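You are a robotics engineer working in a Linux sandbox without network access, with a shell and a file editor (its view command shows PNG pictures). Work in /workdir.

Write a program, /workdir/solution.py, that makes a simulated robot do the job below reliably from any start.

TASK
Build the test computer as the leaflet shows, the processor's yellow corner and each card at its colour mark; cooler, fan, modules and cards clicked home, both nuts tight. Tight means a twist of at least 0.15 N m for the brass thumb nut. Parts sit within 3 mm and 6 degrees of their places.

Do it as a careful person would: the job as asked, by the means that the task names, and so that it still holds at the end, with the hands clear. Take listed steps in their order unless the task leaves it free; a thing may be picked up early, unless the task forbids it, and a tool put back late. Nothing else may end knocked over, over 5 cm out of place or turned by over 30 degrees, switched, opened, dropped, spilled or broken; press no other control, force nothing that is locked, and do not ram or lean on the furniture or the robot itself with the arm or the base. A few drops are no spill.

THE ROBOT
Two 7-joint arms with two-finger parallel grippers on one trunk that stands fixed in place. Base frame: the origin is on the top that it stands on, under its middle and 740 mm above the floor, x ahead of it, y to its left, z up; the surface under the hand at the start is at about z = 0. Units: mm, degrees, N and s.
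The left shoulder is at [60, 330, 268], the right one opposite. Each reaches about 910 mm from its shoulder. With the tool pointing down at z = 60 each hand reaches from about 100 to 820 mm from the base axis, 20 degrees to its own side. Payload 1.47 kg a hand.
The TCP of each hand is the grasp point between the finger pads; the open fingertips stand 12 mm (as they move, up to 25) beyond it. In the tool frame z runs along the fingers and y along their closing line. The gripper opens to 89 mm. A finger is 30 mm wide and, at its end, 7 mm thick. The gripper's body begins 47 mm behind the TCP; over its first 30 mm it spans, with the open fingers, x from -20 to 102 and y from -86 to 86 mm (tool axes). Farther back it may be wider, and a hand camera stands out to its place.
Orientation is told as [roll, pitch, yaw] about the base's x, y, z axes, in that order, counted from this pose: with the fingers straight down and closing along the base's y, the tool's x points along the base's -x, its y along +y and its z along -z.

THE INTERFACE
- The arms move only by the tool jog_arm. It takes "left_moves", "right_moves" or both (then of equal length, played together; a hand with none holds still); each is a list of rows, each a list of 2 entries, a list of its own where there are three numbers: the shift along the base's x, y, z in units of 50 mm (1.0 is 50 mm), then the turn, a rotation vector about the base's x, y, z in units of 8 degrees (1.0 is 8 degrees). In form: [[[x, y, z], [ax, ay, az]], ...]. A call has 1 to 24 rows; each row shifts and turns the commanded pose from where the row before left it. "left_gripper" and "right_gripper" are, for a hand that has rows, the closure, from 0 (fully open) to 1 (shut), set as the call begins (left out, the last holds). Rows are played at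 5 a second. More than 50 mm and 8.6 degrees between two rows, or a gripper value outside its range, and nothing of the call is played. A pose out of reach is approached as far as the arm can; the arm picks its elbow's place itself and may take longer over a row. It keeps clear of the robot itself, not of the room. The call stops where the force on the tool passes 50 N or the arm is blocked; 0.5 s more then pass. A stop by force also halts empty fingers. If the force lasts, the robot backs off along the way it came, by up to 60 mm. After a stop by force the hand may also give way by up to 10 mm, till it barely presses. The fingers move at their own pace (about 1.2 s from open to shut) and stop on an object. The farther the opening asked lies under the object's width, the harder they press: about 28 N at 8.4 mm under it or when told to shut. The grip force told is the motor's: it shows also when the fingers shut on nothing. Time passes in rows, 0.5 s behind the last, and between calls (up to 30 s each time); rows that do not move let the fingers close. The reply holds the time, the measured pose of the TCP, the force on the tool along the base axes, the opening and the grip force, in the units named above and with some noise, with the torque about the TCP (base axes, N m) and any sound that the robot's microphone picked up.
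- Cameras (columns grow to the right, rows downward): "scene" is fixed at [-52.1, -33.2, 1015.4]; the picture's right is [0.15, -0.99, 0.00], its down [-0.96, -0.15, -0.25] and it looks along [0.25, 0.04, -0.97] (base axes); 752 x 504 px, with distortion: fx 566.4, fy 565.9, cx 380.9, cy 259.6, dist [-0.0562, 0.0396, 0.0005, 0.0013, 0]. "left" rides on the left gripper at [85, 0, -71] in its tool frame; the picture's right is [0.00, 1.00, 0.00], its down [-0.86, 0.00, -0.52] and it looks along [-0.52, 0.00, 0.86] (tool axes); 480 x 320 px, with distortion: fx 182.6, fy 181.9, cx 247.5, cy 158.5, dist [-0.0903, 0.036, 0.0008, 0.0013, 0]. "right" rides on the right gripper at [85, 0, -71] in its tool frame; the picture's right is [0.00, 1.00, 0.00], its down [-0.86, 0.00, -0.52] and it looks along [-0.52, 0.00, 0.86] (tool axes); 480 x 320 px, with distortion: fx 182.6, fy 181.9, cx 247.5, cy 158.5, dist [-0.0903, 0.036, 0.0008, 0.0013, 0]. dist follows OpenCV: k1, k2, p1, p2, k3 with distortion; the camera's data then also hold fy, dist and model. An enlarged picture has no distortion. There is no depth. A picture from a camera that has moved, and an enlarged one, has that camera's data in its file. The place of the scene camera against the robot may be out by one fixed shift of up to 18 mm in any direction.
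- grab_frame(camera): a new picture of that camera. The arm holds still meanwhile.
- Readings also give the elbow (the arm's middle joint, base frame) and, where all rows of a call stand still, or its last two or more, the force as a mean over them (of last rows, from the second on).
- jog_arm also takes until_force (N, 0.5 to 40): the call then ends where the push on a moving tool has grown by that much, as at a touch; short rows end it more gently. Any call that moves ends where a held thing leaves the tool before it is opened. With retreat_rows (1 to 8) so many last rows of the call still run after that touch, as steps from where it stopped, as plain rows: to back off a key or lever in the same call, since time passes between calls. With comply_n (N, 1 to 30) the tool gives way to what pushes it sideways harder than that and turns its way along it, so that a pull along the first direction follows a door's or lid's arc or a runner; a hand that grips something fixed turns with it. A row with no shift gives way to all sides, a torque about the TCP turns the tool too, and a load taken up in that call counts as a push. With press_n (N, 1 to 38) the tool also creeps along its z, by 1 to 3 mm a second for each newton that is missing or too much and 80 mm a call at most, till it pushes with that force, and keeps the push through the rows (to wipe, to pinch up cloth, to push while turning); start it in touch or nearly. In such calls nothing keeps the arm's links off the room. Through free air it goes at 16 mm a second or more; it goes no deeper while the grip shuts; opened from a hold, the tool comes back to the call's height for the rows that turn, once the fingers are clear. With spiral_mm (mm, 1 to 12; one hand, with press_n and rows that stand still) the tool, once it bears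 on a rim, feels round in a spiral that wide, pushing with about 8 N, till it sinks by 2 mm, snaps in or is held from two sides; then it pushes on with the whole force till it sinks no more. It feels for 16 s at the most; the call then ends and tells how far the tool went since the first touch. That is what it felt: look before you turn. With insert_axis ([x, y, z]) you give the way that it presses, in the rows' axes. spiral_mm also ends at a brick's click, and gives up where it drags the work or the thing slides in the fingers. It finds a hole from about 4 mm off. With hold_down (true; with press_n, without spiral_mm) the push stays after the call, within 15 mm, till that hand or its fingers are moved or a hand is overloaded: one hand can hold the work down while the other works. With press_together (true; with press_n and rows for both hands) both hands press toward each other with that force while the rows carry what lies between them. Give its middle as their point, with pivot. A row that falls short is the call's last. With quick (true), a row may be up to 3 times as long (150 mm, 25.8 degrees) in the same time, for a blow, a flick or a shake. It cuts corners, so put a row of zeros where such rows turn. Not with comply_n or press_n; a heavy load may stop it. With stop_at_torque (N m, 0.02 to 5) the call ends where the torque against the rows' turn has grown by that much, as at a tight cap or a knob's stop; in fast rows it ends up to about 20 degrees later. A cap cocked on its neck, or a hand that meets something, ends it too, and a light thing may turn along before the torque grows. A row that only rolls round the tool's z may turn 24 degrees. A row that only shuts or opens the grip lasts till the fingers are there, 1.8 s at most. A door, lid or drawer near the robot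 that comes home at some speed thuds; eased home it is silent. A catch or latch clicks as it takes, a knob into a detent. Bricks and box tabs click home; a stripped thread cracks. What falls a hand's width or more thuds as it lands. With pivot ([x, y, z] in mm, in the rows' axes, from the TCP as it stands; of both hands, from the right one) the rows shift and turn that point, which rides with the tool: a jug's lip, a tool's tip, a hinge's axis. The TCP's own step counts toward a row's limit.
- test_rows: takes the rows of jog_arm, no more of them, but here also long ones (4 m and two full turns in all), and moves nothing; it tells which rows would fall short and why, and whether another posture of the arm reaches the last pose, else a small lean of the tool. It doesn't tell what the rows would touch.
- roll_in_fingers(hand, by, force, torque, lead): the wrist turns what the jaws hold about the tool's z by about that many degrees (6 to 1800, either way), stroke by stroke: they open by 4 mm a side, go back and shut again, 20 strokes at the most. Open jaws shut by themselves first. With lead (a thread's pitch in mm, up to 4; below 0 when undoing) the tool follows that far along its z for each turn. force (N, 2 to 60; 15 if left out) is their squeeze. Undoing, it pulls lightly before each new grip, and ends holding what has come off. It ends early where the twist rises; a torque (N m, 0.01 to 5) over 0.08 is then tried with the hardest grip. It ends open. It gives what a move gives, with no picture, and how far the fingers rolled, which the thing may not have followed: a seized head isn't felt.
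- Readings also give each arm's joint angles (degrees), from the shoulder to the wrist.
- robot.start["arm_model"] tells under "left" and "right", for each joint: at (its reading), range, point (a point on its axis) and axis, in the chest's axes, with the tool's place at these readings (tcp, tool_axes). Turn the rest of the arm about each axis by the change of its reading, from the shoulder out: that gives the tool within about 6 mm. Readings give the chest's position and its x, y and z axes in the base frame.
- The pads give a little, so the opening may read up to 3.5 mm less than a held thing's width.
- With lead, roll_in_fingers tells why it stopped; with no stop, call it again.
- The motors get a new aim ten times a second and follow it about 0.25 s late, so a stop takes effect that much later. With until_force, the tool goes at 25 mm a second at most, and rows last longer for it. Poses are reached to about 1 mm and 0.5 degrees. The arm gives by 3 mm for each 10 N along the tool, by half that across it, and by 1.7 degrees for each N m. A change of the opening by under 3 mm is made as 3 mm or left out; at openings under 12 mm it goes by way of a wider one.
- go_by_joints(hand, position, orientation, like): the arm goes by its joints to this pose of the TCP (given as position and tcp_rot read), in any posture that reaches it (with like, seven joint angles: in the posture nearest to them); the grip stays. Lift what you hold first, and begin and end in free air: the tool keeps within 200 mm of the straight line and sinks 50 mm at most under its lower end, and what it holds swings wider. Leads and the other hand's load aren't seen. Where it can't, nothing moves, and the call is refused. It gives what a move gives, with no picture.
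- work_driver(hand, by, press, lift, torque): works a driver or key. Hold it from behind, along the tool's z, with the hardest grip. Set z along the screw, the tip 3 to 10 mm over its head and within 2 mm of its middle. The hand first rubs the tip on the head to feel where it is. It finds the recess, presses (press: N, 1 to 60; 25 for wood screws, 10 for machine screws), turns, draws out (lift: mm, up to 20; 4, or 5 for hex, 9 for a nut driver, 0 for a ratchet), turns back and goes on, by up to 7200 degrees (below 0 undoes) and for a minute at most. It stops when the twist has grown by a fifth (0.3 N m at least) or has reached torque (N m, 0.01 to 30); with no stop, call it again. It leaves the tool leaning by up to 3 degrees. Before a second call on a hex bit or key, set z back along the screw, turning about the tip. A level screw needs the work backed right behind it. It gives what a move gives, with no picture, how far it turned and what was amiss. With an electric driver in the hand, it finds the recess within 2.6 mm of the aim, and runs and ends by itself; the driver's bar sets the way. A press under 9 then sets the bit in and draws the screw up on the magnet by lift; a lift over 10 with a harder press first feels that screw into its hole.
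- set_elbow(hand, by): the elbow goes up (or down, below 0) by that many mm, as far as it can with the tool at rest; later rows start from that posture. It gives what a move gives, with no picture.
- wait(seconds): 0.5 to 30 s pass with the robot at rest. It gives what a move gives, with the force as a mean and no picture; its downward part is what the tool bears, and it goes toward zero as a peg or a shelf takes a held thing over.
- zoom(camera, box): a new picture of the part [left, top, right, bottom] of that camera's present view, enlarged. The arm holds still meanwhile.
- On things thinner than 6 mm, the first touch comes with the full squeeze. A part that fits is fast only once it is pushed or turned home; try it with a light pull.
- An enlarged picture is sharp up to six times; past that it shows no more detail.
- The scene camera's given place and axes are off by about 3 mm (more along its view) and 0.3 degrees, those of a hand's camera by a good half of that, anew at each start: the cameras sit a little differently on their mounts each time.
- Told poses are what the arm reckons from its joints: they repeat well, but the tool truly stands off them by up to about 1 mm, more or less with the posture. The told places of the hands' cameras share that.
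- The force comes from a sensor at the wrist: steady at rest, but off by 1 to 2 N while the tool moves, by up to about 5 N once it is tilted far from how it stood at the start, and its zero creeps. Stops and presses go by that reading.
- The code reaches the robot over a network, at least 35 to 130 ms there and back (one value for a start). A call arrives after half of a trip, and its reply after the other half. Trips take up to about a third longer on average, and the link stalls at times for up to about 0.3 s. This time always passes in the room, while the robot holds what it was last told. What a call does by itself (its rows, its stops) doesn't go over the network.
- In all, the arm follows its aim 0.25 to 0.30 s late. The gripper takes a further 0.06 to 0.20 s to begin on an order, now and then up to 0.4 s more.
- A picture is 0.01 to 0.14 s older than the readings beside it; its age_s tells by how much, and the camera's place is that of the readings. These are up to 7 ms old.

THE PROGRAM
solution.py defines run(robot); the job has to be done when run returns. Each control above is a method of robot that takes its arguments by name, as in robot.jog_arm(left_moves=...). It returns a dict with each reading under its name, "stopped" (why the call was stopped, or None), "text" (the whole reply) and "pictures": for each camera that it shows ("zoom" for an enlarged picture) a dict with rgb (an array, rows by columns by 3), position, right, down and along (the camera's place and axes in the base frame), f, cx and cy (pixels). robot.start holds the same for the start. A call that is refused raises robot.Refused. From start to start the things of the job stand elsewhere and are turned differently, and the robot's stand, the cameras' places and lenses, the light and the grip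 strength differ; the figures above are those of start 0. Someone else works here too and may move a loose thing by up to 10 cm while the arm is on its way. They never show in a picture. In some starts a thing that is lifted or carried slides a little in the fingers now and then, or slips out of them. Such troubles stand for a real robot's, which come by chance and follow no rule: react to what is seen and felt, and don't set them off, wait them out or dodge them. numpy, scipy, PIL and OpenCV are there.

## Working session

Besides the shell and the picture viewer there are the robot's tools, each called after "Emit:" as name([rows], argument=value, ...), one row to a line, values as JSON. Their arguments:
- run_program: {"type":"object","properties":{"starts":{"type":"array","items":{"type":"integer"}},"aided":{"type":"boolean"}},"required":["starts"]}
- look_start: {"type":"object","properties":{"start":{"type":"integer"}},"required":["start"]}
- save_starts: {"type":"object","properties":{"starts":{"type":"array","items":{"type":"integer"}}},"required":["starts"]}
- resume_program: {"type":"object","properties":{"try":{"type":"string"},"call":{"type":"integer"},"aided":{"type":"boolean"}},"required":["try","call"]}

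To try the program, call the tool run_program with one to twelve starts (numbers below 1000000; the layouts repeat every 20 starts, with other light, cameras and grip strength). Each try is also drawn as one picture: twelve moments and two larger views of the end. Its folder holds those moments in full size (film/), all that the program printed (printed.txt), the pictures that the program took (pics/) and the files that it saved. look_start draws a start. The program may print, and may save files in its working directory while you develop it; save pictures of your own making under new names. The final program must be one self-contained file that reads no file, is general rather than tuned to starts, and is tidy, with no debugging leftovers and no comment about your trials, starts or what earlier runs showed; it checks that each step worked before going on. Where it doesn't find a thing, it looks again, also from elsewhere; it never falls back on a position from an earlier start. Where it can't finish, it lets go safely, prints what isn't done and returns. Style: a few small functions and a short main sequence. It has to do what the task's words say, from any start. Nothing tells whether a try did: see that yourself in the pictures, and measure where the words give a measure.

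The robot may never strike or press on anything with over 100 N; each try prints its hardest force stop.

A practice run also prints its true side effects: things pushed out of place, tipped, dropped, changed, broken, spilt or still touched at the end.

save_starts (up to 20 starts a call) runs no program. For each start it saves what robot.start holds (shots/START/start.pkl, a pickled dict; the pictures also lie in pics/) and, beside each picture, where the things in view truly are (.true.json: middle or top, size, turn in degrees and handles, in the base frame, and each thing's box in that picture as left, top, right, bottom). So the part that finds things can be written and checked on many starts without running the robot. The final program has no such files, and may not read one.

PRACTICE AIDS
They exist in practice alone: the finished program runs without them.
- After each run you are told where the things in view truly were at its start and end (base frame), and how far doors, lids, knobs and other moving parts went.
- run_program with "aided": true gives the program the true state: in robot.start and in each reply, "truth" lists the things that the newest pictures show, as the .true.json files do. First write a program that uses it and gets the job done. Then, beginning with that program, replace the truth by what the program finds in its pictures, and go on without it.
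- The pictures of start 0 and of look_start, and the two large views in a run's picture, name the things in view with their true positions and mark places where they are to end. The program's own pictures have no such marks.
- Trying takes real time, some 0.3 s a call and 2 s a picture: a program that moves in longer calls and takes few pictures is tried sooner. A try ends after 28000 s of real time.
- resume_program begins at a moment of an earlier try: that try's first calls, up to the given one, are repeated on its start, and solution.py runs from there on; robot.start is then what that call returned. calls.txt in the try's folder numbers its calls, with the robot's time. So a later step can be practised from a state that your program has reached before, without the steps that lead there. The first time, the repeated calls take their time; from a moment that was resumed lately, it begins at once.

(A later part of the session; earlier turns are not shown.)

```bash
cd /workdir; cat src/h_taking.py src/i_fitting.py src/j_main.py; cat dev/log.py dev/x7.py dev/build.py
```

```text
# ---------------------------------------------------------------- taking the parts

LEANS = range(-30, 76, 5)    # about the closing line; above 0 the hand's camera is on the upper side


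def holds(arm, part):
    return max(part.kind.width - 3.5, 0.7) < arm.gap < part.kind.width + 3


def lowest(tool, gap):
    return apply(tool, skin(hand_boxes(gap), 200))[:, 2].min()


def loose_grips(part):
    """Grips for a part that lies askew: as deep as its bed allows, and leaning toward its own upright."""
    kind, bed = part.kind, apply(part.pose, part.shape.hull)[:, 2].min()
    tip = fingertip(kind.width)
    for yaw, pitch, aside, higher in itertools.product(kind.grip_yaws, range(-180, 180, 10), (-6, 0, 6), (0, 4)):
        tool = part.pose @ upright(*part.shape.middle, yaw) @ DOWN @ frame(turn=(0, pitch, 0)) @ frame((aside, 0, 15 - tip))
        lean, askew = np.degrees(np.arcsin(tool[2, :2]))
        if tool[2, 2] < 0 and -32 < lean < 50 and abs(askew) < 35:
            tool = backed(tool, max(bed + 2 - lowest(tool, kind.width), 0) + higher)
            x, _, z = apply(inv(tool), part.middle)
            depth, left = tip - z, max(LEANS[0] - pitch, pitch - 55, 0)
            if depth > 0:
                worth = 3 * min(depth, 12) - abs(x) + x * np.sin(np.radians(pitch)) * 1.5
                yield worth - left - 0.1 * abs(pitch) - 0.2 * abs(lean) - abs(askew), inv(part.pose) @ tool


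def best_grip(room, part, grips, for_seat):
    """The arm, grip and first posture that leave most room at the part, and at its seat if it is to go there."""
    best = -1e3, None
    for worth, grip in sorted(grips, key=by_worth, reverse=True):
        for arm in room.arms:
            most = worth - 0.02 * abs(part.pose[1, 3] - arm.chain.points[0, 1])
            needed = max(25 + best[0] - most, TOO_TIGHT)
            if needed < 25:
                margin, posture = approach(room, arm, part, part.pose, grip)
                if for_seat and margin > needed:
                    margin = min(margin, best_seat(room, arm, part, grip)[0])
                if margin > needed:
                    best = most + min(margin - 25, 0), (arm, grip, posture)
    return best[1]


def pick(room, part, arm, grip, posture):
    """Closes in on the part, looking again at each stage, takes it and lifts it clear."""
    shape, views = part.shape, []
    note('pick', arm.side, 'tilt', tilt_of(part.pose), 'tool tilt', tilt_of(part.pose @ grip @ DOWN), 'mid', apply(inv(grip), shape.middle)) #DEV
    arm.travel(posture, above(backed(part.pose @ grip, 50), part, inv(grip)))
    arm.grip(part.kind.opening)
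    clear = apply(part.pose, shape.skin)[:, 2].max() + 12 - lowest(part.pose @ grip, arm.gap)
    for span, doubt in (40, 3), (5, 1):
        views = views[:part.kind.is_board] + [arm.look(part.middle, shape.radius + span)]
        if not measure_waiting(room, part, views, doubt):
            raise Trouble('it is not where it was')
        arm.glide(backed(part.pose @ grip, clear), until_force=8)
    arm.glide(backed(part.pose @ grip, 3), within=0.7, until_force=6)
    if arm.touch(part.pose @ grip) > 2.5:
        raise Trouble('the fingers met something')
    arm.grip(0)
    if not holds(arm, part):
        raise Trouble('the fingers missed it')
    part.base, part.place = arm, frame((inv(arm.pose) @ part.pose @ grip)[:3, 3] * (1, 0, 1)) @ inv(grip)
    arm.rise()


def free_spots(room, part):
    """Places on the table with much room round them and in easy reach of both hands, each after its worth."""
    spots = MAP[35:115:5, 40:261:5].reshape(-1, 2) @ np.eye(2, 3) + 5 * UP
    free = distance_to(room.solids(part) + COLUMNS + [STAND, room.leaflet], spots) - part.shape.radius
    away = np.linalg.norm(spots[:, None, :2] - [arm.chain.points[0, :2] for arm in room.arms], axis=2)
    worth = np.minimum(free, 70) - 0.3 * np.maximum(np.abs(away - 480) - 170, 0).sum(1) - 1e3 * (free < 15)
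    for _ in range(8):
        best = worth.argmax()
        yield worth[best], spots[best] * (1, 1, 0)
        worth[np.linalg.norm(spots - spots[best], axis=1) < 50] -= 100


def lay_down(room, arm, part):
    """Sets the held part on a free place of the table, as nearly upright as the hand can."""
    def choices():
        spots = list(free_spots(room, part))
        for lean in LEANS:
            tool = DOWN @ frame(turn=(0, lean, 0))
            bottom = apply(tool @ part.place, part.shape.hull)[:, 2].min()
            drop = max(bottom + 1.5 - lowest(tool, arm.gap), 0)
            tool = frame(-apply(tool @ part.place, part.shape.middle) * (1, 1, 0) + (drop - bottom) * UP) @ tool
            for (worth, spot), yaw in itertools.product(spots, range(0, 360, 30)):
                yield worth / 3 - tilt_of(tool @ part.place) - drop - 0.1 * abs(lean), upright(*spot, yaw) @ tool

    for _, tool in sorted(choices(), key=by_worth, reverse=True):
        margin, posture = approach(room, arm, part, tool @ part.place, inv(part.place))
        if margin > 12:
            break
    else:
        raise Trouble('there is no room to set it down')
    note('lay', tool[:3, 3], 'tool tilt', tilt_of(tool @ DOWN), 'part tilt', tilt_of(tool @ part.place), 'margin', margin) #DEV
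    arm.travel(posture, above(backed(tool, 50), part, part.place))
    arm.glide(backed(tool, 25), within=3, until_force=8)
    arm.touch(backed(tool, -3), 2.5)
    part.set(part.pose, None)
    arm.grip(part.kind.opening)
    arm.rise()


def take(room, part):
    """Gets the part into a hand, in a grip in which it can be fitted; first rights or moves it if need be."""
    for _ in range(4):
        if not part.found:
            search_elsewhere(room, part)
        if part.base is None:
            inspect(room, part)
        room.before = overlook(room)
        choice = tilt_of(part.pose) < 30 and best_grip(room, part, part.kind.grips(), True)
        if choice:
            return pick(room, part, *choice)
        choice = not part.kind.is_board and best_grip(room, part, loose_grips(part), False)
        if not choice:
            break
        pick(room, part, *choice)
        lay_down(room, choice[0], part)
    raise Trouble('no hand can take it to its place')


# ---------------------------------------------------------------- fitting the parts

SLIDES = (1.5, 0.3, 1.5, 0.3, 2, 0.3), (4, 0.3, 7, 0.3, 4, 0.3), (5, 0.3, 7, 0.3, 14, 0.3)    # in the fingers
PAD = frame((0, 0, 17))
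TWIST = 0.2    # N m, for the nuts


def measure_held(part, views, fingers, across=1.):
    """Corrects the part's place in the fingers, where it may have slid."""
    for doubt in SLIDES:
        guess = Guess(fingers @ part.place, fingers @ PAD, np.array(doubt) * (1, across, 1, 1, 1, across))
        pose, share, _ = fit(part.shape, views, guess, [])
        if share > SURE:
            part.place = inv(fingers) @ pose
            return
    raise Trouble('it is not seen in the fingers')


def show(room, arm, part):
    """Shows a board to the other hand's camera, since its own sees it edge on; a card's colour tells its seat."""
    mirror = arm.chain.mirror
    arm.go(upright(330, 30 * mirror, 290, 180 - 17.4 * mirror) @ DOWN)
    view = room.other(arm).look(apply(arm.pose, (0, 0, 28)), part.shape.radius + 15)
    fingers, share, _ = fit(FINGER_BACKS, [view], Guess(arm.pose, arm.pose, (1.5, 0.01, 1.5, 0.01, 0.01, 0.01)), [])
    if share < SURE:
        raise Trouble('the fingers are not to be seen')
    view.hand = [(fingers, hand_boxes(arm.gap))]
    measure_held(part, [view], fingers, 0.03)
    if part.shape is CARD:
        pose, faces = fingers @ part.place, np.mgrid[-1:2:2, -50:51:10, -54:0:6].reshape(3, -1).T
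        part.seat = room.marks[main_colour([view], apply(pose, faces), [(pose, CARD.boxes)])]


def line_up(room, arm, part):
    """Brings the part to just over its seat, measuring both on the way; gives the seat's pose on the chassis."""
    def seated():
        return room.chassis.pose @ seat @ inv(part.place)

    if part.kind.is_board:
        show(room, arm, part)
    margin, posture, seat = best_seat(room, arm, part, inv(part.place))
    note('seat', margin, yaw_of(seat)) #DEV
    if margin < 2 * TOO_TIGHT:
        if not part.kind.is_board:
            lay_down(room, arm, part)
        raise Trouble('its seat cannot be reached in this grip')
    arm.travel(posture, above(backed(seated(), 50), part, part.place))
    views, = arm.look_twice(apply(room.chassis.pose, part.seat), 110)
    if not measure(room, room.chassis, views, (2.5, 2.5, 0.5, 0.1, 0.1, 1)):
        raise Trouble('the chassis is not where it was')
    if not part.kind.is_board:
        measure_held(part, [arm.look(part.middle, part.shape.radius + 10)], arm.pose)
    arm.glide(above(seated(), part, part.place), within=2)
    arm.glide(raised(seated(), part.kind.entry + 10), until_force=8)
    views = [arm.look(apply(room.chassis.pose, part.seat), 75)]
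    if not part.kind.is_board:
        measure_held(part, views, arm.pose)
    measure(room, room.chassis, views, (0.3, 0.3, 0.2, 0.05, 0.05, 0.1))
    arm.glide(raised(seated(), part.kind.entry + 2), within=0.5, until_force=6)
    return seat


def click_in(arm, part, seated):
    arm.sounds = ''
    height = arm.touch(raised(seated, -4)) - 4
    note('touch', height) #DEV
    arm.bear_down(part.kind.force, seated[2, 3] - 4, 6 * part.kind.is_board)
    arm.ease()
    note('press', arm.clicked(), (inv(seated) @ arm.pose)[:3, 3]) #DEV
    return arm.clicked()


def feel_in(arm, part, seated):
    """Lowers the part till it, or the fingers, come to rest; tries a little to the side while it sits on a rim."""
    for x, y in (0, 0), *circle(0, 0, 1.2, 4), *circle(0, 0, 2.2, 8):
        arm.glide(frame((x, y, part.kind.entry + 2)) @ seated, 4, within=0.5)
        height = arm.touch(frame((x, y, -4)) @ seated) - 4
        note('touch', height) #DEV
        if height < 7.5:
            arm.ease()
            return True
    return False


def start_thread(arm, part, seated):
    """Turns the nut under a light push till a light pull shows that the thread has taken it."""
    unloaded, stud = arm.force, apply(seated, part.place[:3, 3])
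    height = arm.touch(raised(seated, 2)) + 2
    note('touch', height) #DEV
    for _ in range(2):
        for _ in range(4):
            if arm.spin(stud, -STROKE / 4, 6, np.clip(0.5 * (9 - arm.force[2] + unloaded[2]), -2, 3)):
                return False
        arm.ease()
        pushed = arm.force
        arm.jog(raised(arm.aim, 3), 1)
        held = pushed[2] - arm.force[2] > 2.5 and unloaded[2] - arm.force[2] > 2
        note('pull', arm.pose[2, 3] - seated[2, 3], arm.force - unloaded) #DEV
        if held:
            arm.ease()
            return True
        arm.spin(stud, STROKE, 20)
    return False


def put(room, part):
    """Puts the held part in its place and lets go of it."""
    arm = part.base
    seat = line_up(room, arm, part)
    insert = click_in if part.kind.force else start_thread if part.shape is NUT else feel_in
    if not insert(arm, part, room.chassis.pose @ seat @ inv(part.place)):
        raise Trouble('it did not go in')
    part.base, part.place = room.chassis, seat
    arm.grip(part.kind.width + 8)
    return arm


def tighten(room, part, arm):
    """Runs the nut down its stud, stroke by stroke, till it takes the twist."""
    pads = part.pose @ upright(0, 0, 6.5 + fingertip(part.kind.width))
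    stud, gap = pads[:3, 3], part.kind.width + 8
    arm.spin(stud, STROKE, 20)
    arm.glide(upright(*stud, yaw_of(arm.aim @ DOWN)) @ DOWN, 3, until_force=6)
    start = arm.aim
    for _ in range(30):
        stopped = arm.spin(stud, -STROKE, 7, gap=0, stop_at_torque=TWIST)
        note('T', arm.reply[arm.side + '_wrist_torque']) #DEV
        arm.play([STILL], gap)
        if stopped:
            return 'torque' in stopped
        arm.spin(stud, STROKE, 20)
    return False


def check_seat(room, part, arm):
    """Measures a part that has been let go against the chassis, from the same two places."""
    seat, (wide, close) = part.place, arm.look_twice(part.middle, 110, part.shape.radius + 15)
    seen = measure(room, room.chassis, wide, (1, 1, 0.3, 0.05, 0.05, 0.5))
    seen = seen and measure(room, part, close, (1.5, 1.5, 1.5, 2, 2, 2))
    off = inv(seat) @ part.place
    note('check', off[:3, 3], turn_between(np.eye(4), off)) #DEV
    if not seen or np.abs(off[:3, 3]).max() > 1.5 or tilt_of(off) > 3:
        if part.shape is NUT:
            part.place = seat
        else:
            part.set(part.pose, None)
        raise Trouble('it does not sit right')


# ---------------------------------------------------------------- the job

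ATTEMPTS = 7


def draw_back(room):
    """Sees what the hands still hold, and lifts them clear of the work."""
    for arm in room.arms:
        arm.call('wait', seconds=0.5)
        arm.aim, load = arm.pose, arm.load()
        if load and not holds(arm, load):
            load.lose()
        if not arm.load() and arm.gap < OPEN - 10:
            arm.grip(arm.gap + 10)
        arm.rise()


def install(room, part):
    if part.base not in room.arms:
        take(room, part)
    arm = put(room, part)
    if part.shape is NUT and not tighten(room, part, arm):
        raise Trouble('it does not get tight')
    arm.rise()
    if not part.kind.force:
        check_seat(room, part, arm)


def persist(room, part):
    """Installs the part; after any trouble it looks at everything afresh and tries again."""
    for attempt in range(ATTEMPTS):
        try:
            if attempt:
                draw_back(room)
                if part.base is None:
                    part.lose()
            if attempt or not room.marks:
                survey(room)
            install(room, part)
            return True
        except (Trouble, room.robot.Refused) as trouble:
            print(f'{part.name}: {trouble}')
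    return False


def finish(room):
    """Sets down what a hand still holds and takes both hands away from the work."""
    try:
        draw_back(room)
        for arm in room.arms:
            if arm.load():
                lay_down(room, arm, arm.load())
            arm.park()
    except (Trouble, room.robot.Refused) as trouble:
        print(f'While drawing back: {trouble}')


def run(robot):
    room = Room(robot)
    left = list(itertools.dropwhile(lambda part: persist(room, part), room.parts))
    finish(room)
    print('Not done: ' + ', '.join(part.name for part in left) if left else 'The computer is built.')
import pickle as _pk, time as _tm, traceback as _tb
np.set_printoptions(precision=2,suppress=True,linewidth=170)
_STD=('stops so far','clock','left_','right_','chest','head pan','left joints allow','right joints allow')
class Log:
    def __init__(s,robot): s._r=robot; s.start=robot.start; s.Refused=robot.Refused; s.n=0; s.truth=robot.start.get('truth')
    def __getattr__(s,name):
        def call(**k):
            try: r=getattr(s._r,name)(**k)
            except s._r.Refused as e: print('  REFUSED',name,e); raise
            s.n+=1; _G['n']=s.n
            if r.get('truth'): s.truth=_G['truth']=r['truth']
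            side=k.get('hand') or ('left' if 'left_moves' in k else 'right' if 'right_moves' in k else None)
            if side:
                extra=[l for l in r['text'].split('\n') if l and not l.startswith(_STD)]
                o={a:b for a,b in k.items() if not a.endswith('_moves') and a not in('hand','position','orientation','like','insert_axis')}
                o={a.split('_')[-1]:(round(b,2) if isinstance(b,float) else b) for a,b in o.items()}
                print('  #%d %.0fs %s %s %s p%s r%s F%s g%.1f/%.0f %s %s'%(s.n,r['clock'],name[:3],side[0],o or '',r[side+'_position'],r[side+'_tcp_rot'],r[side+'_contact_force'],r[side+'_finger_gap'],r[side+'_grasp_force'],[round(x) for x in r[side+'_joint angles']] if name[0]!='j' else '',' | '.join(extra)[:400]))
            return r
        return call
_G={'n':0,'fits':[],'cp':{}}
_NAMES={id(v):k for k,v in globals().items() if isinstance(v,Shape)}
def _keep(v):
    if not hasattr(v,'_d'): v._d=dict(rgb=v.rgb.astype(np.uint8),f=v.f,cx=v.centre[0],cy=v.centre[1],camera=v.camera,hand=v.hand)
    return v._d
_fit=fit
def fit(shape,views,guess,solids):
    pose,share,_=r=_fit(shape,views,guess,solids)
    if _G.get('quiet'): return r
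    D=inv(guess.pivot)@pose@inv(guess.pose)@guess.pivot; name=_NAMES.get(id(shape),'?')
    print('  fit#%d'%len(_G['fits']),name,'%.2f'%share,np.r_[D[:3,3],turn_between(np.eye(4),D)])
    _G['fits'].append(dict(name=name,n=_G['n'],prior=guess.pose,pivot=guess.pivot,pose=pose,share=share,doubt=guess.doubt,solids=solids,views=[_keep(v) for v in views]))
    return r
def _quiet(f,label):
    def g(*a):
        q=_G.get('quiet'); _G['quiet']=True; t=_tm.process_time()
        try: r=f(*a)
        finally: _G['quiet']=q
        label(a,r,_tm.process_time()-t); return r
    return g
def _rec(a,m,t):
    room,part,views,place=a; w,pose=m
    print('  rec#%d'%len(_G['fits']),_NAMES[id(part.shape)],'%.2f'%w,'x%d'%len(views),apply(pose,part.shape.middle).round(),'tilt %.0f'%tilt_of(pose))
    _G['fits'].append(dict(name=_NAMES[id(part.shape)],n=_G['n'],place=place,pose=pose,share=w,solids=room.solids(part),views=[_keep(v) for v in views],truth=_G.get('truth')))
recognise=_quiet(recognise,_rec)
def _save(): _pk.dump(_G['fits'],open('fits.pkl','wb')); _pk.dump(_G['cp'],open('cp.pkl','wb'))
def _slim(start): return {k:({s:{a:b for a,b in p.items() if a!='rgb'} for s,p in v.items()} if k=='pictures' else v) for k,v in start.items()}
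def checkpoint(room,key):
    nodes=room.things+room.arms
    plain=lambda o:{k:v for k,v in vars(o).items() if isinstance(v,(np.ndarray,bool,int,float,tuple))}
    _G['cp'][key]=_pk.loads(_pk.dumps(dict(n=_G['n'],start=_G['start'],nodes=[plain(o) for o in nodes],bases=[None if t.base is None else nodes.index(t.base) for t in room.things],room={'leaflet':room.leaflet,'marks':room.marks},calibrated=[a.mount is not a.told_mount for a in room.arms],key=key)))
def make_room(robot):
    if 'CP' not in globals():
        _G['start']=_slim(robot.start); return Room(robot),False
    now=robot.start; robot.start=_G['start']=CP['start']; room=Room(robot); robot.start=now; nodes=room.things+room.arms
    for o,d in zip(nodes,CP['nodes']): vars(o).update(d)
    for t,b in zip(room.things,CP['bases']): t.base=None if b is None else nodes[b]
    for a in room.arms: a.read(now)
    vars(room).update(CP['room']); robot.n=_G['n']=CP['n']
    return room,True

def note(*a): print('  *',*[np.round(x,2) if isinstance(x,float) else x for x in a])
_persist,_survey=persist,survey
def survey(room):
    _survey(room); k='s%d'%_G['n']; checkpoint(room,k); note('surveyed',k,[p.name for p in room.parts if not p.found])
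_overlook=overlook
def overlook(room):
    w=_overlook(room); _G['cp']['wide%d'%_G['n']]={a.side:_keep(v) for a,v in w.items()}; return w
def run(robot):
    robot=Log(robot); t0=_tm.time(); left=[]
    try:
        room,resumed=make_room(robot)
        for k,part in enumerate(room.parts):
            if part.done or k in globals().get('SKIP',()): continue
            if k>globals().get('LAST',99): break
            print('==',k,part.name,'call',_G['n']); checkpoint(room,k)
            if resumed and part.base is not None and not room.before: room.before={}
            part.done=_persist(room,part)
            if not part.done: left.append(k); break
        finish(room)
    except Exception: _tb.print_exc(); left.append('crash')
    _save(); print('RESULT',left or 'built','real %.0f'%(_tm.time()-t0),' '*3000+'.')
import sys,glob,pickle,base64,zlib,re
parts=sorted(glob.glob('/workdir/src/[a-y]_*.py')); args=sys.argv[1:]
text=''.join(open(p).read() for p in parts)
if not args: text=''.join(l for l in text.splitlines(True) if not l.rstrip().endswith('#DEV'))
if '--resume' in args:
    i=args.index('--resume'); run,key=args[i+1:i+3]; del args[i:i+3]
    cps=pickle.load(open('/workdir/runs/%s/cp.pkl'%run,'rb')); cp=cps[int(key) if key.isdigit() else key]
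    text+='\nimport pickle,base64,zlib\nCP=pickle.loads(zlib.decompress(base64.b64decode(%r)))\n'%base64.b64encode(zlib.compress(pickle.dumps(cp))).decode()
    print('resume at call',cp['n'])
for extra in args: text+='\n\n'+(open(extra).read() if extra.endswith('.py') else extra)+'\n'
open('/workdir/solution.py','w').write(text)
print(len(text.splitlines()),'lines')
```

```bash
cd /workdir; cat dev/l.sh; dev/l.sh 036 780 830 200; ls runs/036_start42 | head; grep -n "touch\|pull" runs/036_start42/printed.txt | tail -40
```

```text
#!/bin/bash
# l.sh RUN FROM TO : log lines between two call numbers
awk -v a=$2 -v b=$3 '/^  #[0-9]+ /{n=substr($1,2)+0} n>=a&&n<=b' /workdir/runs/$1*/printed.txt | sed -E "s/stops so far: [0-9]+, the hardest at [0-9]+ N//; s/; the commanded pose is now the measured one//; s/, /,/g; s/the force on the tool changed by as much.*/TOUCH/; s/'pivot': \[[^]]*\]//; s/np.float64//g; s/ +/ /g" | cut -c1-${4:-170}
 #782 1155s go_ r p[347.3,-296.5,352.7] r[-3.3,1.2,-172.4] F[-0.7,0.4,0.1] g88.8/0 [-23,-40,18,129,15,90,-17] 
 #783 1157s go_ r p[303.5,-349.2,169.3] r[-0.2,0.1,179.9] F[-0.8,0.5,-0.3] g88.8/0 [-39,-52,32,162,27,68,-28] 
 #784 1160s jog r {'gripper': 0.62} p[303.6,-349.3,169.1] r[-0.2,0.0,179.4] F[-0.5,0.5,-0.2] g34.0/0 
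 fit#262 NUT 0.64 [-0.11 -0.17 -0.04 -0. 0. -0.14]
 #786 1166s jog r {'force': 8} p[303.2,-349.5,61.0] r[-0.2,0.0,179.4] F[-0.7,0.2,0.0] g34.0/0 
 fit#263 NUT 0.43 [ 0.02 -0.15 -0.03 -0.01 -0.07 0.02]
 #788 1167s jog r {'force': 8} p[303.2,-349.5,61.1] r[-0.2,0.0,179.4] F[-0.7,0.3,0.1] g34.0/0 
 #789 1169s jog r {'force': 6} p[303.9,-349.4,38.2] r[-0.2,0.0,179.4] F[-0.7,0.3,-0.2] g34.0/0 
 #790 1170s jog r {'force': 4} p[303.7,-349.6,35.8] r[-0.2,0.0,179.4] F[-0.8,0.3,0.0] g34.0/0 
 #791 1173s jog r {'gripper': 1.0} p[303.8,-349.6,35.9] r[-0.2,0.0,179.4] F[-0.8,0.5,0.2] g23.6/28 
 #792 1175s jog r p[303.4,-349.7,55.2] r[-0.2,0.0,179.4] F[-0.6,0.3,-0.8] g23.6/28 
 #793 1177s jog r p[303.6,-349.3,169.7] r[-0.2,0.0,179.4] F[-1.0,0.4,-0.7] g23.6/28 
 * seat 35.0 60.0
 #794 1178s go_ r p[405.0,-200.3,221.7] r[-6.8,0.2,-176.3] F[-1.0,0.0,-0.5] g23.6/28 [2,-21,14,139,13,61,5] 
 #795 1181s go_ r p[457.6,-22.1,170.0] r[0.2,0.0,-179.2] F[-0.6,0.2,-0.6] g23.6/28 [38,10,-1,115,0,56,37] 
 #796 1183s jog r p[457.2,4.0,169.8] r[0.0,0.1,-179.2] F[-0.8,0.2,-0.5] g23.6/28 
 #798 1184s jog r p[457.4,-46.1,169.5] r[0.0,0.1,-179.2] F[-0.6,0.4,-0.8] g23.6/28 
 fit#264 CHASSIS 0.79 [ 1.08 -1.23 -0.11 -0. 0. -0.13]
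 fit#265 NUT 0.59 [-2.01 -0.13 0.12 0.01 0.56 0.01]
 #801 1187s jog r p[459.5,-22.8,169.3] r[0.2,-0.5,-179.2] F[-0.7,0.3,-0.5] g23.6/28 
 #802 1188s jog r {'force': 8} p[459.9,-22.1,155.0] r[0.2,-0.5,-179.2] F[-0.8,0.4,-0.6] g23.6/28 
 fit#266 NUT 0.75 [-0.18 -0.14 0.41 -0.01 -0.36 0.01]
 fit#267 CHASSIS 0.69 [ 0.01 -0.03 -0.01 0. -0. -0.01]
 #804 1190s jog r {'force': 6} p[459.6,-22.9,147.7] r[0.0,0.1,-179.2] F[-0.8,0.2,-0.5] g23.6/28 
 #805 1191s jog r {'force': 6} p[461.0,-22.3,147.5] r[0.1,-0.2,-179.1] F[-1.0,0.4,-0.4] g23.6/28 
 #806 1192s jog r {'force': 6} p[460.4,-23.4,147.3] r[0.1,-0.2,-179.2] F[-0.9,0.4,-0.6] g23.6/28 
 #807 1194s jog r {'force': 6} p[459.3,-22.8,147.4] r[0.1,-0.2,-179.1] F[-0.7,0.5,-0.5] g23.6/28 
 #808 1195s jog r {'force': 6} p[460.8,-22.6,148.1] r[-0.4,0.0,-179.2] F[-0.7,0.4,-0.5] g23.6/28 
 #809 1197s jog r {'force': 4} p[461.1,-22.5,142.9] r[0.1,-0.2,-179.1] F[-1.0,0.2,0.5] g23.6/28 stopped in row 5 (right hand): TOUCH
 * touch 9.34
 #810 1199s jog r {} p[460.8,-24.3,142.9] r[-0.4,-0.2,150.6] F[-0.3,-0.1,4.2] g23.6/28 
 #811 1202s jog r {} p[460.5,-25.0,142.6] r[-0.1,-0.4,120.5] F[-1.3,-0.9,7.6] g23.6/28 
 #812 1205s jog r {} p[459.2,-25.7,142.9] r[-0.2,-0.4,90.8] F[0.2,-1.5,7.2] g23.6/28 
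 #813 1207s jog r {} p[458.1,-25.5,142.6] r[-0.1,-0.4,60.8] F[0.4,-2.0,8.7] g23.6/28 
 #814 1209s jog r p[457.6,-25.5,142.9] r[-0.1,-0.4,60.8] F[-0.5,0.3,0.0] g23.6/28 
 #815 1211s jog r p[457.3,-25.9,145.7] r[-0.1,-0.4,60.8] F[-0.7,0.4,-0.6] g23.6/28 
 * pull 12.14 [ 0. 0. -0.1]
 #816 1214s jog r {} p[459.1,-21.1,145.8] r[-0.1,-0.3,-179.6] F[-0.8,0.4,-0.6] g23.6/28 
 #817 1216s jog r {} p[460.1,-22.0,143.0] r[-0.1,-0.3,150.7] F[-0.6,0.2,-0.6] g23.6/28 
 #818 1219s jog r {} p[460.9,-23.5,142.8] r[-0.5,-0.4,120.8] F[-1.3,0.2,4.3] g23.6/28 
 #819 1222s jog r {} p[460.5,-24.7,142.8] r[-0.5,-0.6,90.7] F[-1.8,-1.1,7.8] g23.6/28 
 #820 1224s jog r {} p[459.2,-25.5,142.8] r[-0.6,-0.9,60.5] F[0.4,0.2,6.9] g23.6/28 
 #821 1226s jog r p[458.2,-26.1,142.8] r[-0.5,-0.8,60.5] F[-0.8,0.4,0.2] g23.6/28 
 #822 1228s jog r p[458.3,-25.8,146.9] r[-0.5,-0.8,60.5] F[-0.6,0.6,-0.7] g23.6/28 
 * pull 13.34 [ 0.1 0.2 -0.2]
 #823 1231s jog r {} p[458.5,-19.9,146.3] r[-0.5,-0.7,-179.8] F[-0.7,0.5,-0.7] g23.6/28 
nut: it did not go in
 #825 1234s jog r p[458.7,-20.1,166.3] r[-0.5,-0.7,-179.9] F[-0.7,0.4,-0.7] g23.6/28 
 #826 1235s jog r p[458.5,-20.1,170.8] r[-0.5,-0.7,-179.9] F[-0.7,0.4,-0.9] g23.6/28 
 #828 1238s jog l {'gripper': 0.64} p[344.8,349.3,499.8] r[-0.2,0.1,-179.8] F[0.4,-0.1,-0.1] g32.0/0 
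 #829 1238s go_ l p[344.8,349.3,499.8] r[-0.2,0.1,-179.8] F[0.3,-0.3,0.1] g32.0/0 [-4,-27,0,96,0,111,-4] 
 #830 1240s go_ r p[475.9,-203.0,354.7] r[-0.5,-0.2,-179.8] F[-0.7,0.2,-0.6] g23.6/28 [17,-8,0,105,1,83,16] 
calls.txt
cp.pkl
film
film.png
fits.pkl
pics
printed.txt
solution.py
217:  * touch 6.23
258:  * touch 5.92
298:  * touch 6.94
340:  * touch 5.43
588:  * touch 4.42
627:  * touch 6.5
695:  * touch 5.01
738:  * touch 5.06
780:  * touch 19.52
783:  * touch 19.72
786:  * touch 19.72
793:  * touch 19.42
800:  * touch 19.52
806:  * touch 19.62
809:  * touch 19.22
816:  * touch 20.32
822:  * touch 20.22
826:  * touch 10.42
830:  * touch 0.42
881:  * touch 9.34
888:  * pull 12.14 [ 0.   0.  -0.1]
896:  * pull 13.34 [ 0.1  0.2 -0.2]
930:  * touch 9.13
937:  * pull 12.43 [-0.2 -0.1 -0.1]
945:  * pull 13.13 [ 0.1 -0.1 -0.2]
975:  * touch 9.15
982:  * pull 12.35 [ 0.2  0.1 -0.3]
990:  * pull 12.55 [ 0.2  0.1 -0.1]
1020:  * touch 8.94
1027:  * pull 12.34 [ 0.  -0.1 -0.1]
1035:  * pull 12.34 [ 0.   0.  -0.1]
1066:  * touch 9.06
1073:  * pull 11.56 [ 0.2 -0.1 -0.3]
1081:  * pull 11.86 [ 0.2  0.  -0.2]
1114:  * touch 9.18
1121:  * pull 11.98 [0.1 0.  0.1]
1129:  * pull 12.78 [ 0.   0.  -0.2]
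1163:  * touch 9.25
1170:  * pull 11.65 [ 0.  -0.2  0. ]
1178:  * pull 12.95 [ 0.  -0.3 -0.1]
```

```bash
cd /workdir; ls runs; cat runs/031*/printed.txt | cut -c1-220 | head -70
```

```text
002_start3
003_start14
004_start14
005_start14
006_start14
007_start14
008_start14
009_start14
010_start14
011_start14
011_start5
012_start3
013_start3
014_start14
015_start14
016_start14
017_start14
018_start14
019_start14
020_start14
021_start14
022_start14
023_start14
024_start14
025_start14
026_start14
027_start20
027_start21
027_start22
027_start26
028_start40
028_start44
029_start40
030_start40
030_start41
030_start42
030_start43
030_start44
030_start45
031_start44
032_start45
033_start45
034_start100
034_start104
035_start100
035_start101
035_start102
035_start103
035_start104
035_start105
035_start106
035_start107
035_start108
035_start109
036_start42
  #1 557s jog r  p[367.6, -15.6, 149.3] r[-0.3, -0.1, 129.0] F[-2.2, -2.3, 5.8] g23.2/28  
  #2 560s jog r  p[368.0, -15.8, 149.0] r[-0.2, 0.0, 129.0] F[-2.1, -2.5, 6.2] g23.2/28  
  #3 562s jog r  p[368.2, -15.9, 148.7] r[-0.4, -0.1, 129.0] F[-2.8, -3.1, 10.7] g23.2/28  
  #4 565s jog r  p[368.3, -16.0, 148.6] r[-0.4, 0.0, 128.9] F[-1.8, -3.5, 9.1] g23.2/28  
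  #5 566s jog r  p[368.4, -15.9, 148.4] r[-0.4, 0.0, 128.9] F[-3.1, -5.4, 14.2] g23.2/28  
  #6 568s jog r  p[368.6, -15.8, 147.0] r[-0.3, 0.0, 129.0] F[-4.9, -7.3, 17.6] g22.9/28  
  #7 570s jog r  p[368.4, -15.9, 146.9] r[-0.4, 0.0, 128.9] F[-2.4, -4.6, 11.2] g22.9/28  
  #8 574s jog r  p[365.2, -16.0, 140.6] r[-0.1, 0.6, 9.4] F[-5.0, -1.5, 0.2] g22.9/28  
  #9 576s jog r  p[365.2, -15.9, 140.6] r[-0.3, 0.6, 9.4] F[-1.9, 1.7, -12.7] g22.9/28  
  #10 578s jog r  p[364.2, -15.7, 142.7] r[-0.4, 0.8, 9.5] F[-5.5, 1.9, -17.6] g22.9/28  
  #11 580s jog r  p[363.9, -15.7, 147.9] r[-0.4, 0.8, 9.5] F[-4.7, 1.4, -17.5] g22.9/28  
                                                                                                                                                                                                                            
```

```bash
cd /workdir; sed -n 803,812p runs/036_start42/calls.txt | cut -c1-200; cat > dev/z1.py <<'EOF'
import numpy as np
np.set_printoptions(precision=2,suppress=True,linewidth=170)
STILL=[[0,0,0],[0,0,0]]
def run(robot):
    def say(r,l):
        ex=[x for x in r['text'].split('\n') if x and not x.startswith(('stops so far','clock','left_','right_','chest','head pan','left joints','right joints'))]
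        print(l,'%.0f'%r['clock'],r['right_position'],r['right_tcp_rot'],r['right_contact_force'],r['right_wrist_torque'],r['right_finger_gap'],' | '.join(ex)[:400])
        return r
    say(robot.start,'start')
    say(robot.jog_arm(right_moves=[STILL]*4,press_n=10,spiral_mm=2),'spiral')
    say(robot.wait(seconds=1),'wait')
    say(robot.jog_arm(right_moves=[[[0,0,0],[0,0,-0.75]]]*20,press_n=6,comply_n=1),'spin')
    say(robot.wait(seconds=1),'wait')
    say(robot.jog_arm(right_moves=[STILL]*6,press_n=1,comply_n=1),'unload')
    say(robot.jog_arm(right_moves=[[[0,0,0.02],[0,0,0]]]*3+[STILL]*2),'pull')
    print(' '*3000+'.')
EOF
cp dev/z1.py solution.py
```

```text
803 1188.4 s zoom
804 1190.0 s jog_arm
805 1191.2 s jog_arm
806 1192.5 s jog_arm
807 1193.8 s jog_arm
808 1195.0 s jog_arm
809 1196.8 s jog_arm
810 1199.4 s jog_arm
811 1202.1 s jog_arm
812 1204.7 s jog_arm
```

Emit:
resume_program(try="036_start42", call=809, aided=true)

```text
start 42: the program ran to its end; ended at 1215 s after 6 calls; force stops 0; side effects: pc nut is still touched; picture: runs/037_start42/film.png
truly, at the start (base frame, mm): test computer chassis middle [333.0, 66.0, 59.0], turned -179.0 degrees; processor middle [324.0, -219.0, 22.0], turned -91.0 degrees; clamp bar middle [347.0, 232.0, 23.0], turned -10.0 degrees; processor cooler middle [312.0, -102.0, 23.0], turned -22.0 degrees; cooler fan middle [323.0, -291.0, 20.0], turned -91.0 degrees; regulator module middle [390.0, -345.0, 33.0], turned -91.0 degrees; memory module middle [268.0, -243.0, 28.0], turned -91.0 degrees; memory module middle [236.0, -243.0, 28.0], turned -91.0 degrees; video card middle [371.0, 366.0, 52.0], turned -100.0 degrees; sound card middle [363.0, 322.0, 52.0], turned -100.0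 degrees; modem card middle [355.0, 278.0, 52.0], turned -100.0 degrees; brass thumb nut middle [244.0, -350.0, 18.0], turned 89.0 degrees; brass thumb nut middle [300.0, -351.0, 18.0], turned 89.0 degrees; computer leaflet middle [629.0, -109.0, 133.0], turned -88.0 degrees; chip holder middle [333.0, -279.0, 14.0], turned -91.0 degrees; card holder middle [362.0, 300.0, 14.0], turned -100.0 degrees
truly, at the end (base frame, mm): test computer chassis middle [333.0, 66.0, 59.0], turned -179.0 degrees; clamp bar middle [384.0, -24.0, 102.0], turned -179.0 degrees; processor cooler middle [278.0, 40.0, 42.0], turned -179.0 degrees; cooler fan middle [278.0, 40.0, 65.0], turned -179.0 degrees; regulator module middle [216.0, 39.0, 39.0], turned -179.0 degrees; memory module middle [262.0, 127.0, 32.0], turned -179.0 degrees; memory module middle [262.0, 151.0, 33.0], turned 1.0 degrees; video card middle [422.0, 41.0, 60.0], turned -179.0 degrees; sound card middle [382.0, 40.0, 59.0], turned -179.0 degrees; modem card middle [341.0, 39.0, 59.0], turned -179.0 degrees; brass thumb nut middle [247.0, -349.0, 18.0], turned 89.0 degrees; brass thumb nut middle [455.0, -23.0, 119.0], turned -28.0 degrees; computer leaflet middle [629.0, -109.0, 133.0], turned -88.0 degrees; chip holder middle [336.0, -279.0, 14.0], turned -91.0 degrees; card holder middle [362.0, 302.0, 14.0], turned -101.0 degrees
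                                                                                                                                                                                                                                                                                                                                                                                                                                                                                                                                                                                                                                                                                                                                                                                                                                                                                                                                                                                                                                                                                                                                                                                                                                                                                                                                                                                                                                                                                                                                                                                                                                                                                                                                                                                                                                                                                                                                                                                                                                                                                                                                                                                                                                                                                                                                                                                                                                                                                                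                                                                                                  .
```

```bash
cd /workdir; cut -c1-600 runs/037_start42/printed.txt | head
```

```text
start 1197 [460.9, -22.7, 143.0] [0.1, -0.2, -179.1] [-1.0, 0.2, 0.5] [-0.03, -0.13, -0.01] 23.6 stopped in row 5 (right hand): the force on the tool changed by as much as was asked; the commanded pose now lies on the row's line, as far along as the tool got
spiral 1203 [456.1, -23.0, 136.9] [0.2, -0.1, -179.1] [-0.8, 0.5, 0.6] [-0.05, -0.1, -0.01] 23.6 the right tool went since the first touch: [-5.3, -0.7, -6.2] | stopped in row 4 (right hand): it sank and bears again, or is held from two sides; the commanded pose is now the measured one
wait 1205 [456.1, -23.0, 136.9] [0.2, -0.1, -179.1] [-0.7, 0.4, 0.0] [-0.05, -0.1, -0.01] 23.6 
spin 1210 [454.6, -24.1, 136.0] [0.3, -0.6, 61.0] [-2.6, -0.5, 6.2] [-0.06, -0.06, 0.01] 23.6 
wait 1211 [454.6, -24.1, 136.0] [0.3, -0.6, 61.0] [-2.5, -0.4, 6.1] [-0.06, -0.07, 0.01] 23.6 
unload 1213 [454.6, -24.1, 136.1] [0.3, -0.5, 61.0] [-0.4, 0.7, 0.3] [0.0, -0.15, 0.0] 23.6 
pull 1215 [454.6, -24.1, 136.1] [0.3, -0.5, 61.0] [2.0, 2.6, -6.2] [0.02, -0.18, 0.0] 23.6 
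                                                                                                                                                                                                                                                                                                                                                                                                                                                                                                                                                                                                                        
```

```bash
cd /workdir; cat dev/g3.py; cat dev/dv.py; python3 dev/g3.py 036:262,263,264,265,266,267
```

```text
from dv import *
ims=[]
for spec in sys.argv[1:]:
    run,names=spec.split(':'); F=fits(run+'*')
    for name in names.split(','):
      for k,f in enumerate(F):
        if name=='rec' and 'place' in f or f['name']==name or name==str(k):
            for d in f['views']:
                v=viewof(d); im=draw(v,[(shape_of(f['name']),f['pose'])],2,f['solids'])
                cv2.putText(im,'%s %d %s %.2f t%.0f'%(run[-3:],k,f['name'],f['share'],tilt_of(f['pose'])),(3,20),0,.7,(255,255,0),2); ims.append(im)
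if len(ims)>4: ims=[cv2.resize(im,None,fx=2/3,fy=2/3,interpolation=cv2.INTER_AREA) for im in ims]
montage(ims[:12],2 if len(ims)<=4 else 3,'v/a.png')
import sys,glob,pickle,time,json
sys.path[:0]=['/workdir']
exec(''.join(open(p).read() for p in sorted(glob.glob('/workdir/src/[a-z]_*.py'))))
from tools import montage
np.set_printoptions(precision=2,suppress=True,linewidth=170)
def camof(p):
    C=frame(p['position']); C[:3,:3]=np.c_[p['right'],p['down'],p['along']]; return C
def delta(A,B):
    D=inv(A)@B; return np.r_[D[:3,3],turn_between(np.eye(4),D)]
def draw(v,items,scale=2,solids=[]):
    im=cv2.resize(v.rgb.astype(np.uint8),None,fx=scale,fy=scale,interpolation=cv2.INTER_CUBIC)
    for shape,pose in items:
        P,n,s=v.edges(shape,pose,solids)
        if not len(P): continue
        u=v.project(apply(pose,P)); m,f=v.nearest_edges(u,n,s,1.5)
        for a,mm,ff in zip(u,m,f):
            cv2.circle(im,tuple(np.round((a+.5)*scale-.5).astype(int).tolist()),1,(0,255,0) if ff and abs(mm)<.5 else (255,255,0) if ff and abs(mm)<1 else (255,0,255),-1)
    return im
def shape_of(n): return globals()[n]
def guess_of(f): return Guess(f['prior'],f['pivot'],f['doubt'])
def viewof(d): return View(d,d['camera'],d['hand'])
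def fits(run): return pickle.load(open(glob.glob('/workdir/runs/%s/fits.pkl'%run)[0],'rb'))
class _R:
    class Refused(Exception): pass
def room_at(run,key):
    CP=pickle.load(open('/workdir/runs/%s/cp.pkl'%run,'rb'))[key]
    r=_R(); r.start=CP['start']; room=Room(r); nodes=room.things+room.arms
    for o,d in zip(nodes,CP['nodes']): vars(o).update(d)
    for t,b in zip(room.things,CP['bases']): t.base=None if b is None else nodes[b]
    vars(room).update(CP['room']); return room
def data(run): return pickle.load(open('/workdir/runs/%s/data.pkl'%run,'rb'))
NAMES={'processor':'processor','cooler':'processor cooler','fan':'cooler fan','regulator':'regulator module','memory module':'memory module','card':'card','clamp bar':'clamp bar','nut':'brass thumb nut','chassis':'test computer chassis','chip holder':'chip holder','card holder':'card holder'}
EXTRA={5:[dict(name='brass thumb nut',centre=[166,-312,11],yaw=140,tilt=90)]}
def truth_of(layout):
    T={}
    for f in glob.glob('/workdir/shots/%d/pics/*.true.json'%layout):
        d=json.load(open(f)); d=d if isinstance(d,list) else d.get('things',d)
        for t in d: T[(t['name'],tuple(t['centre']))]=t
    return list(T.values())
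```

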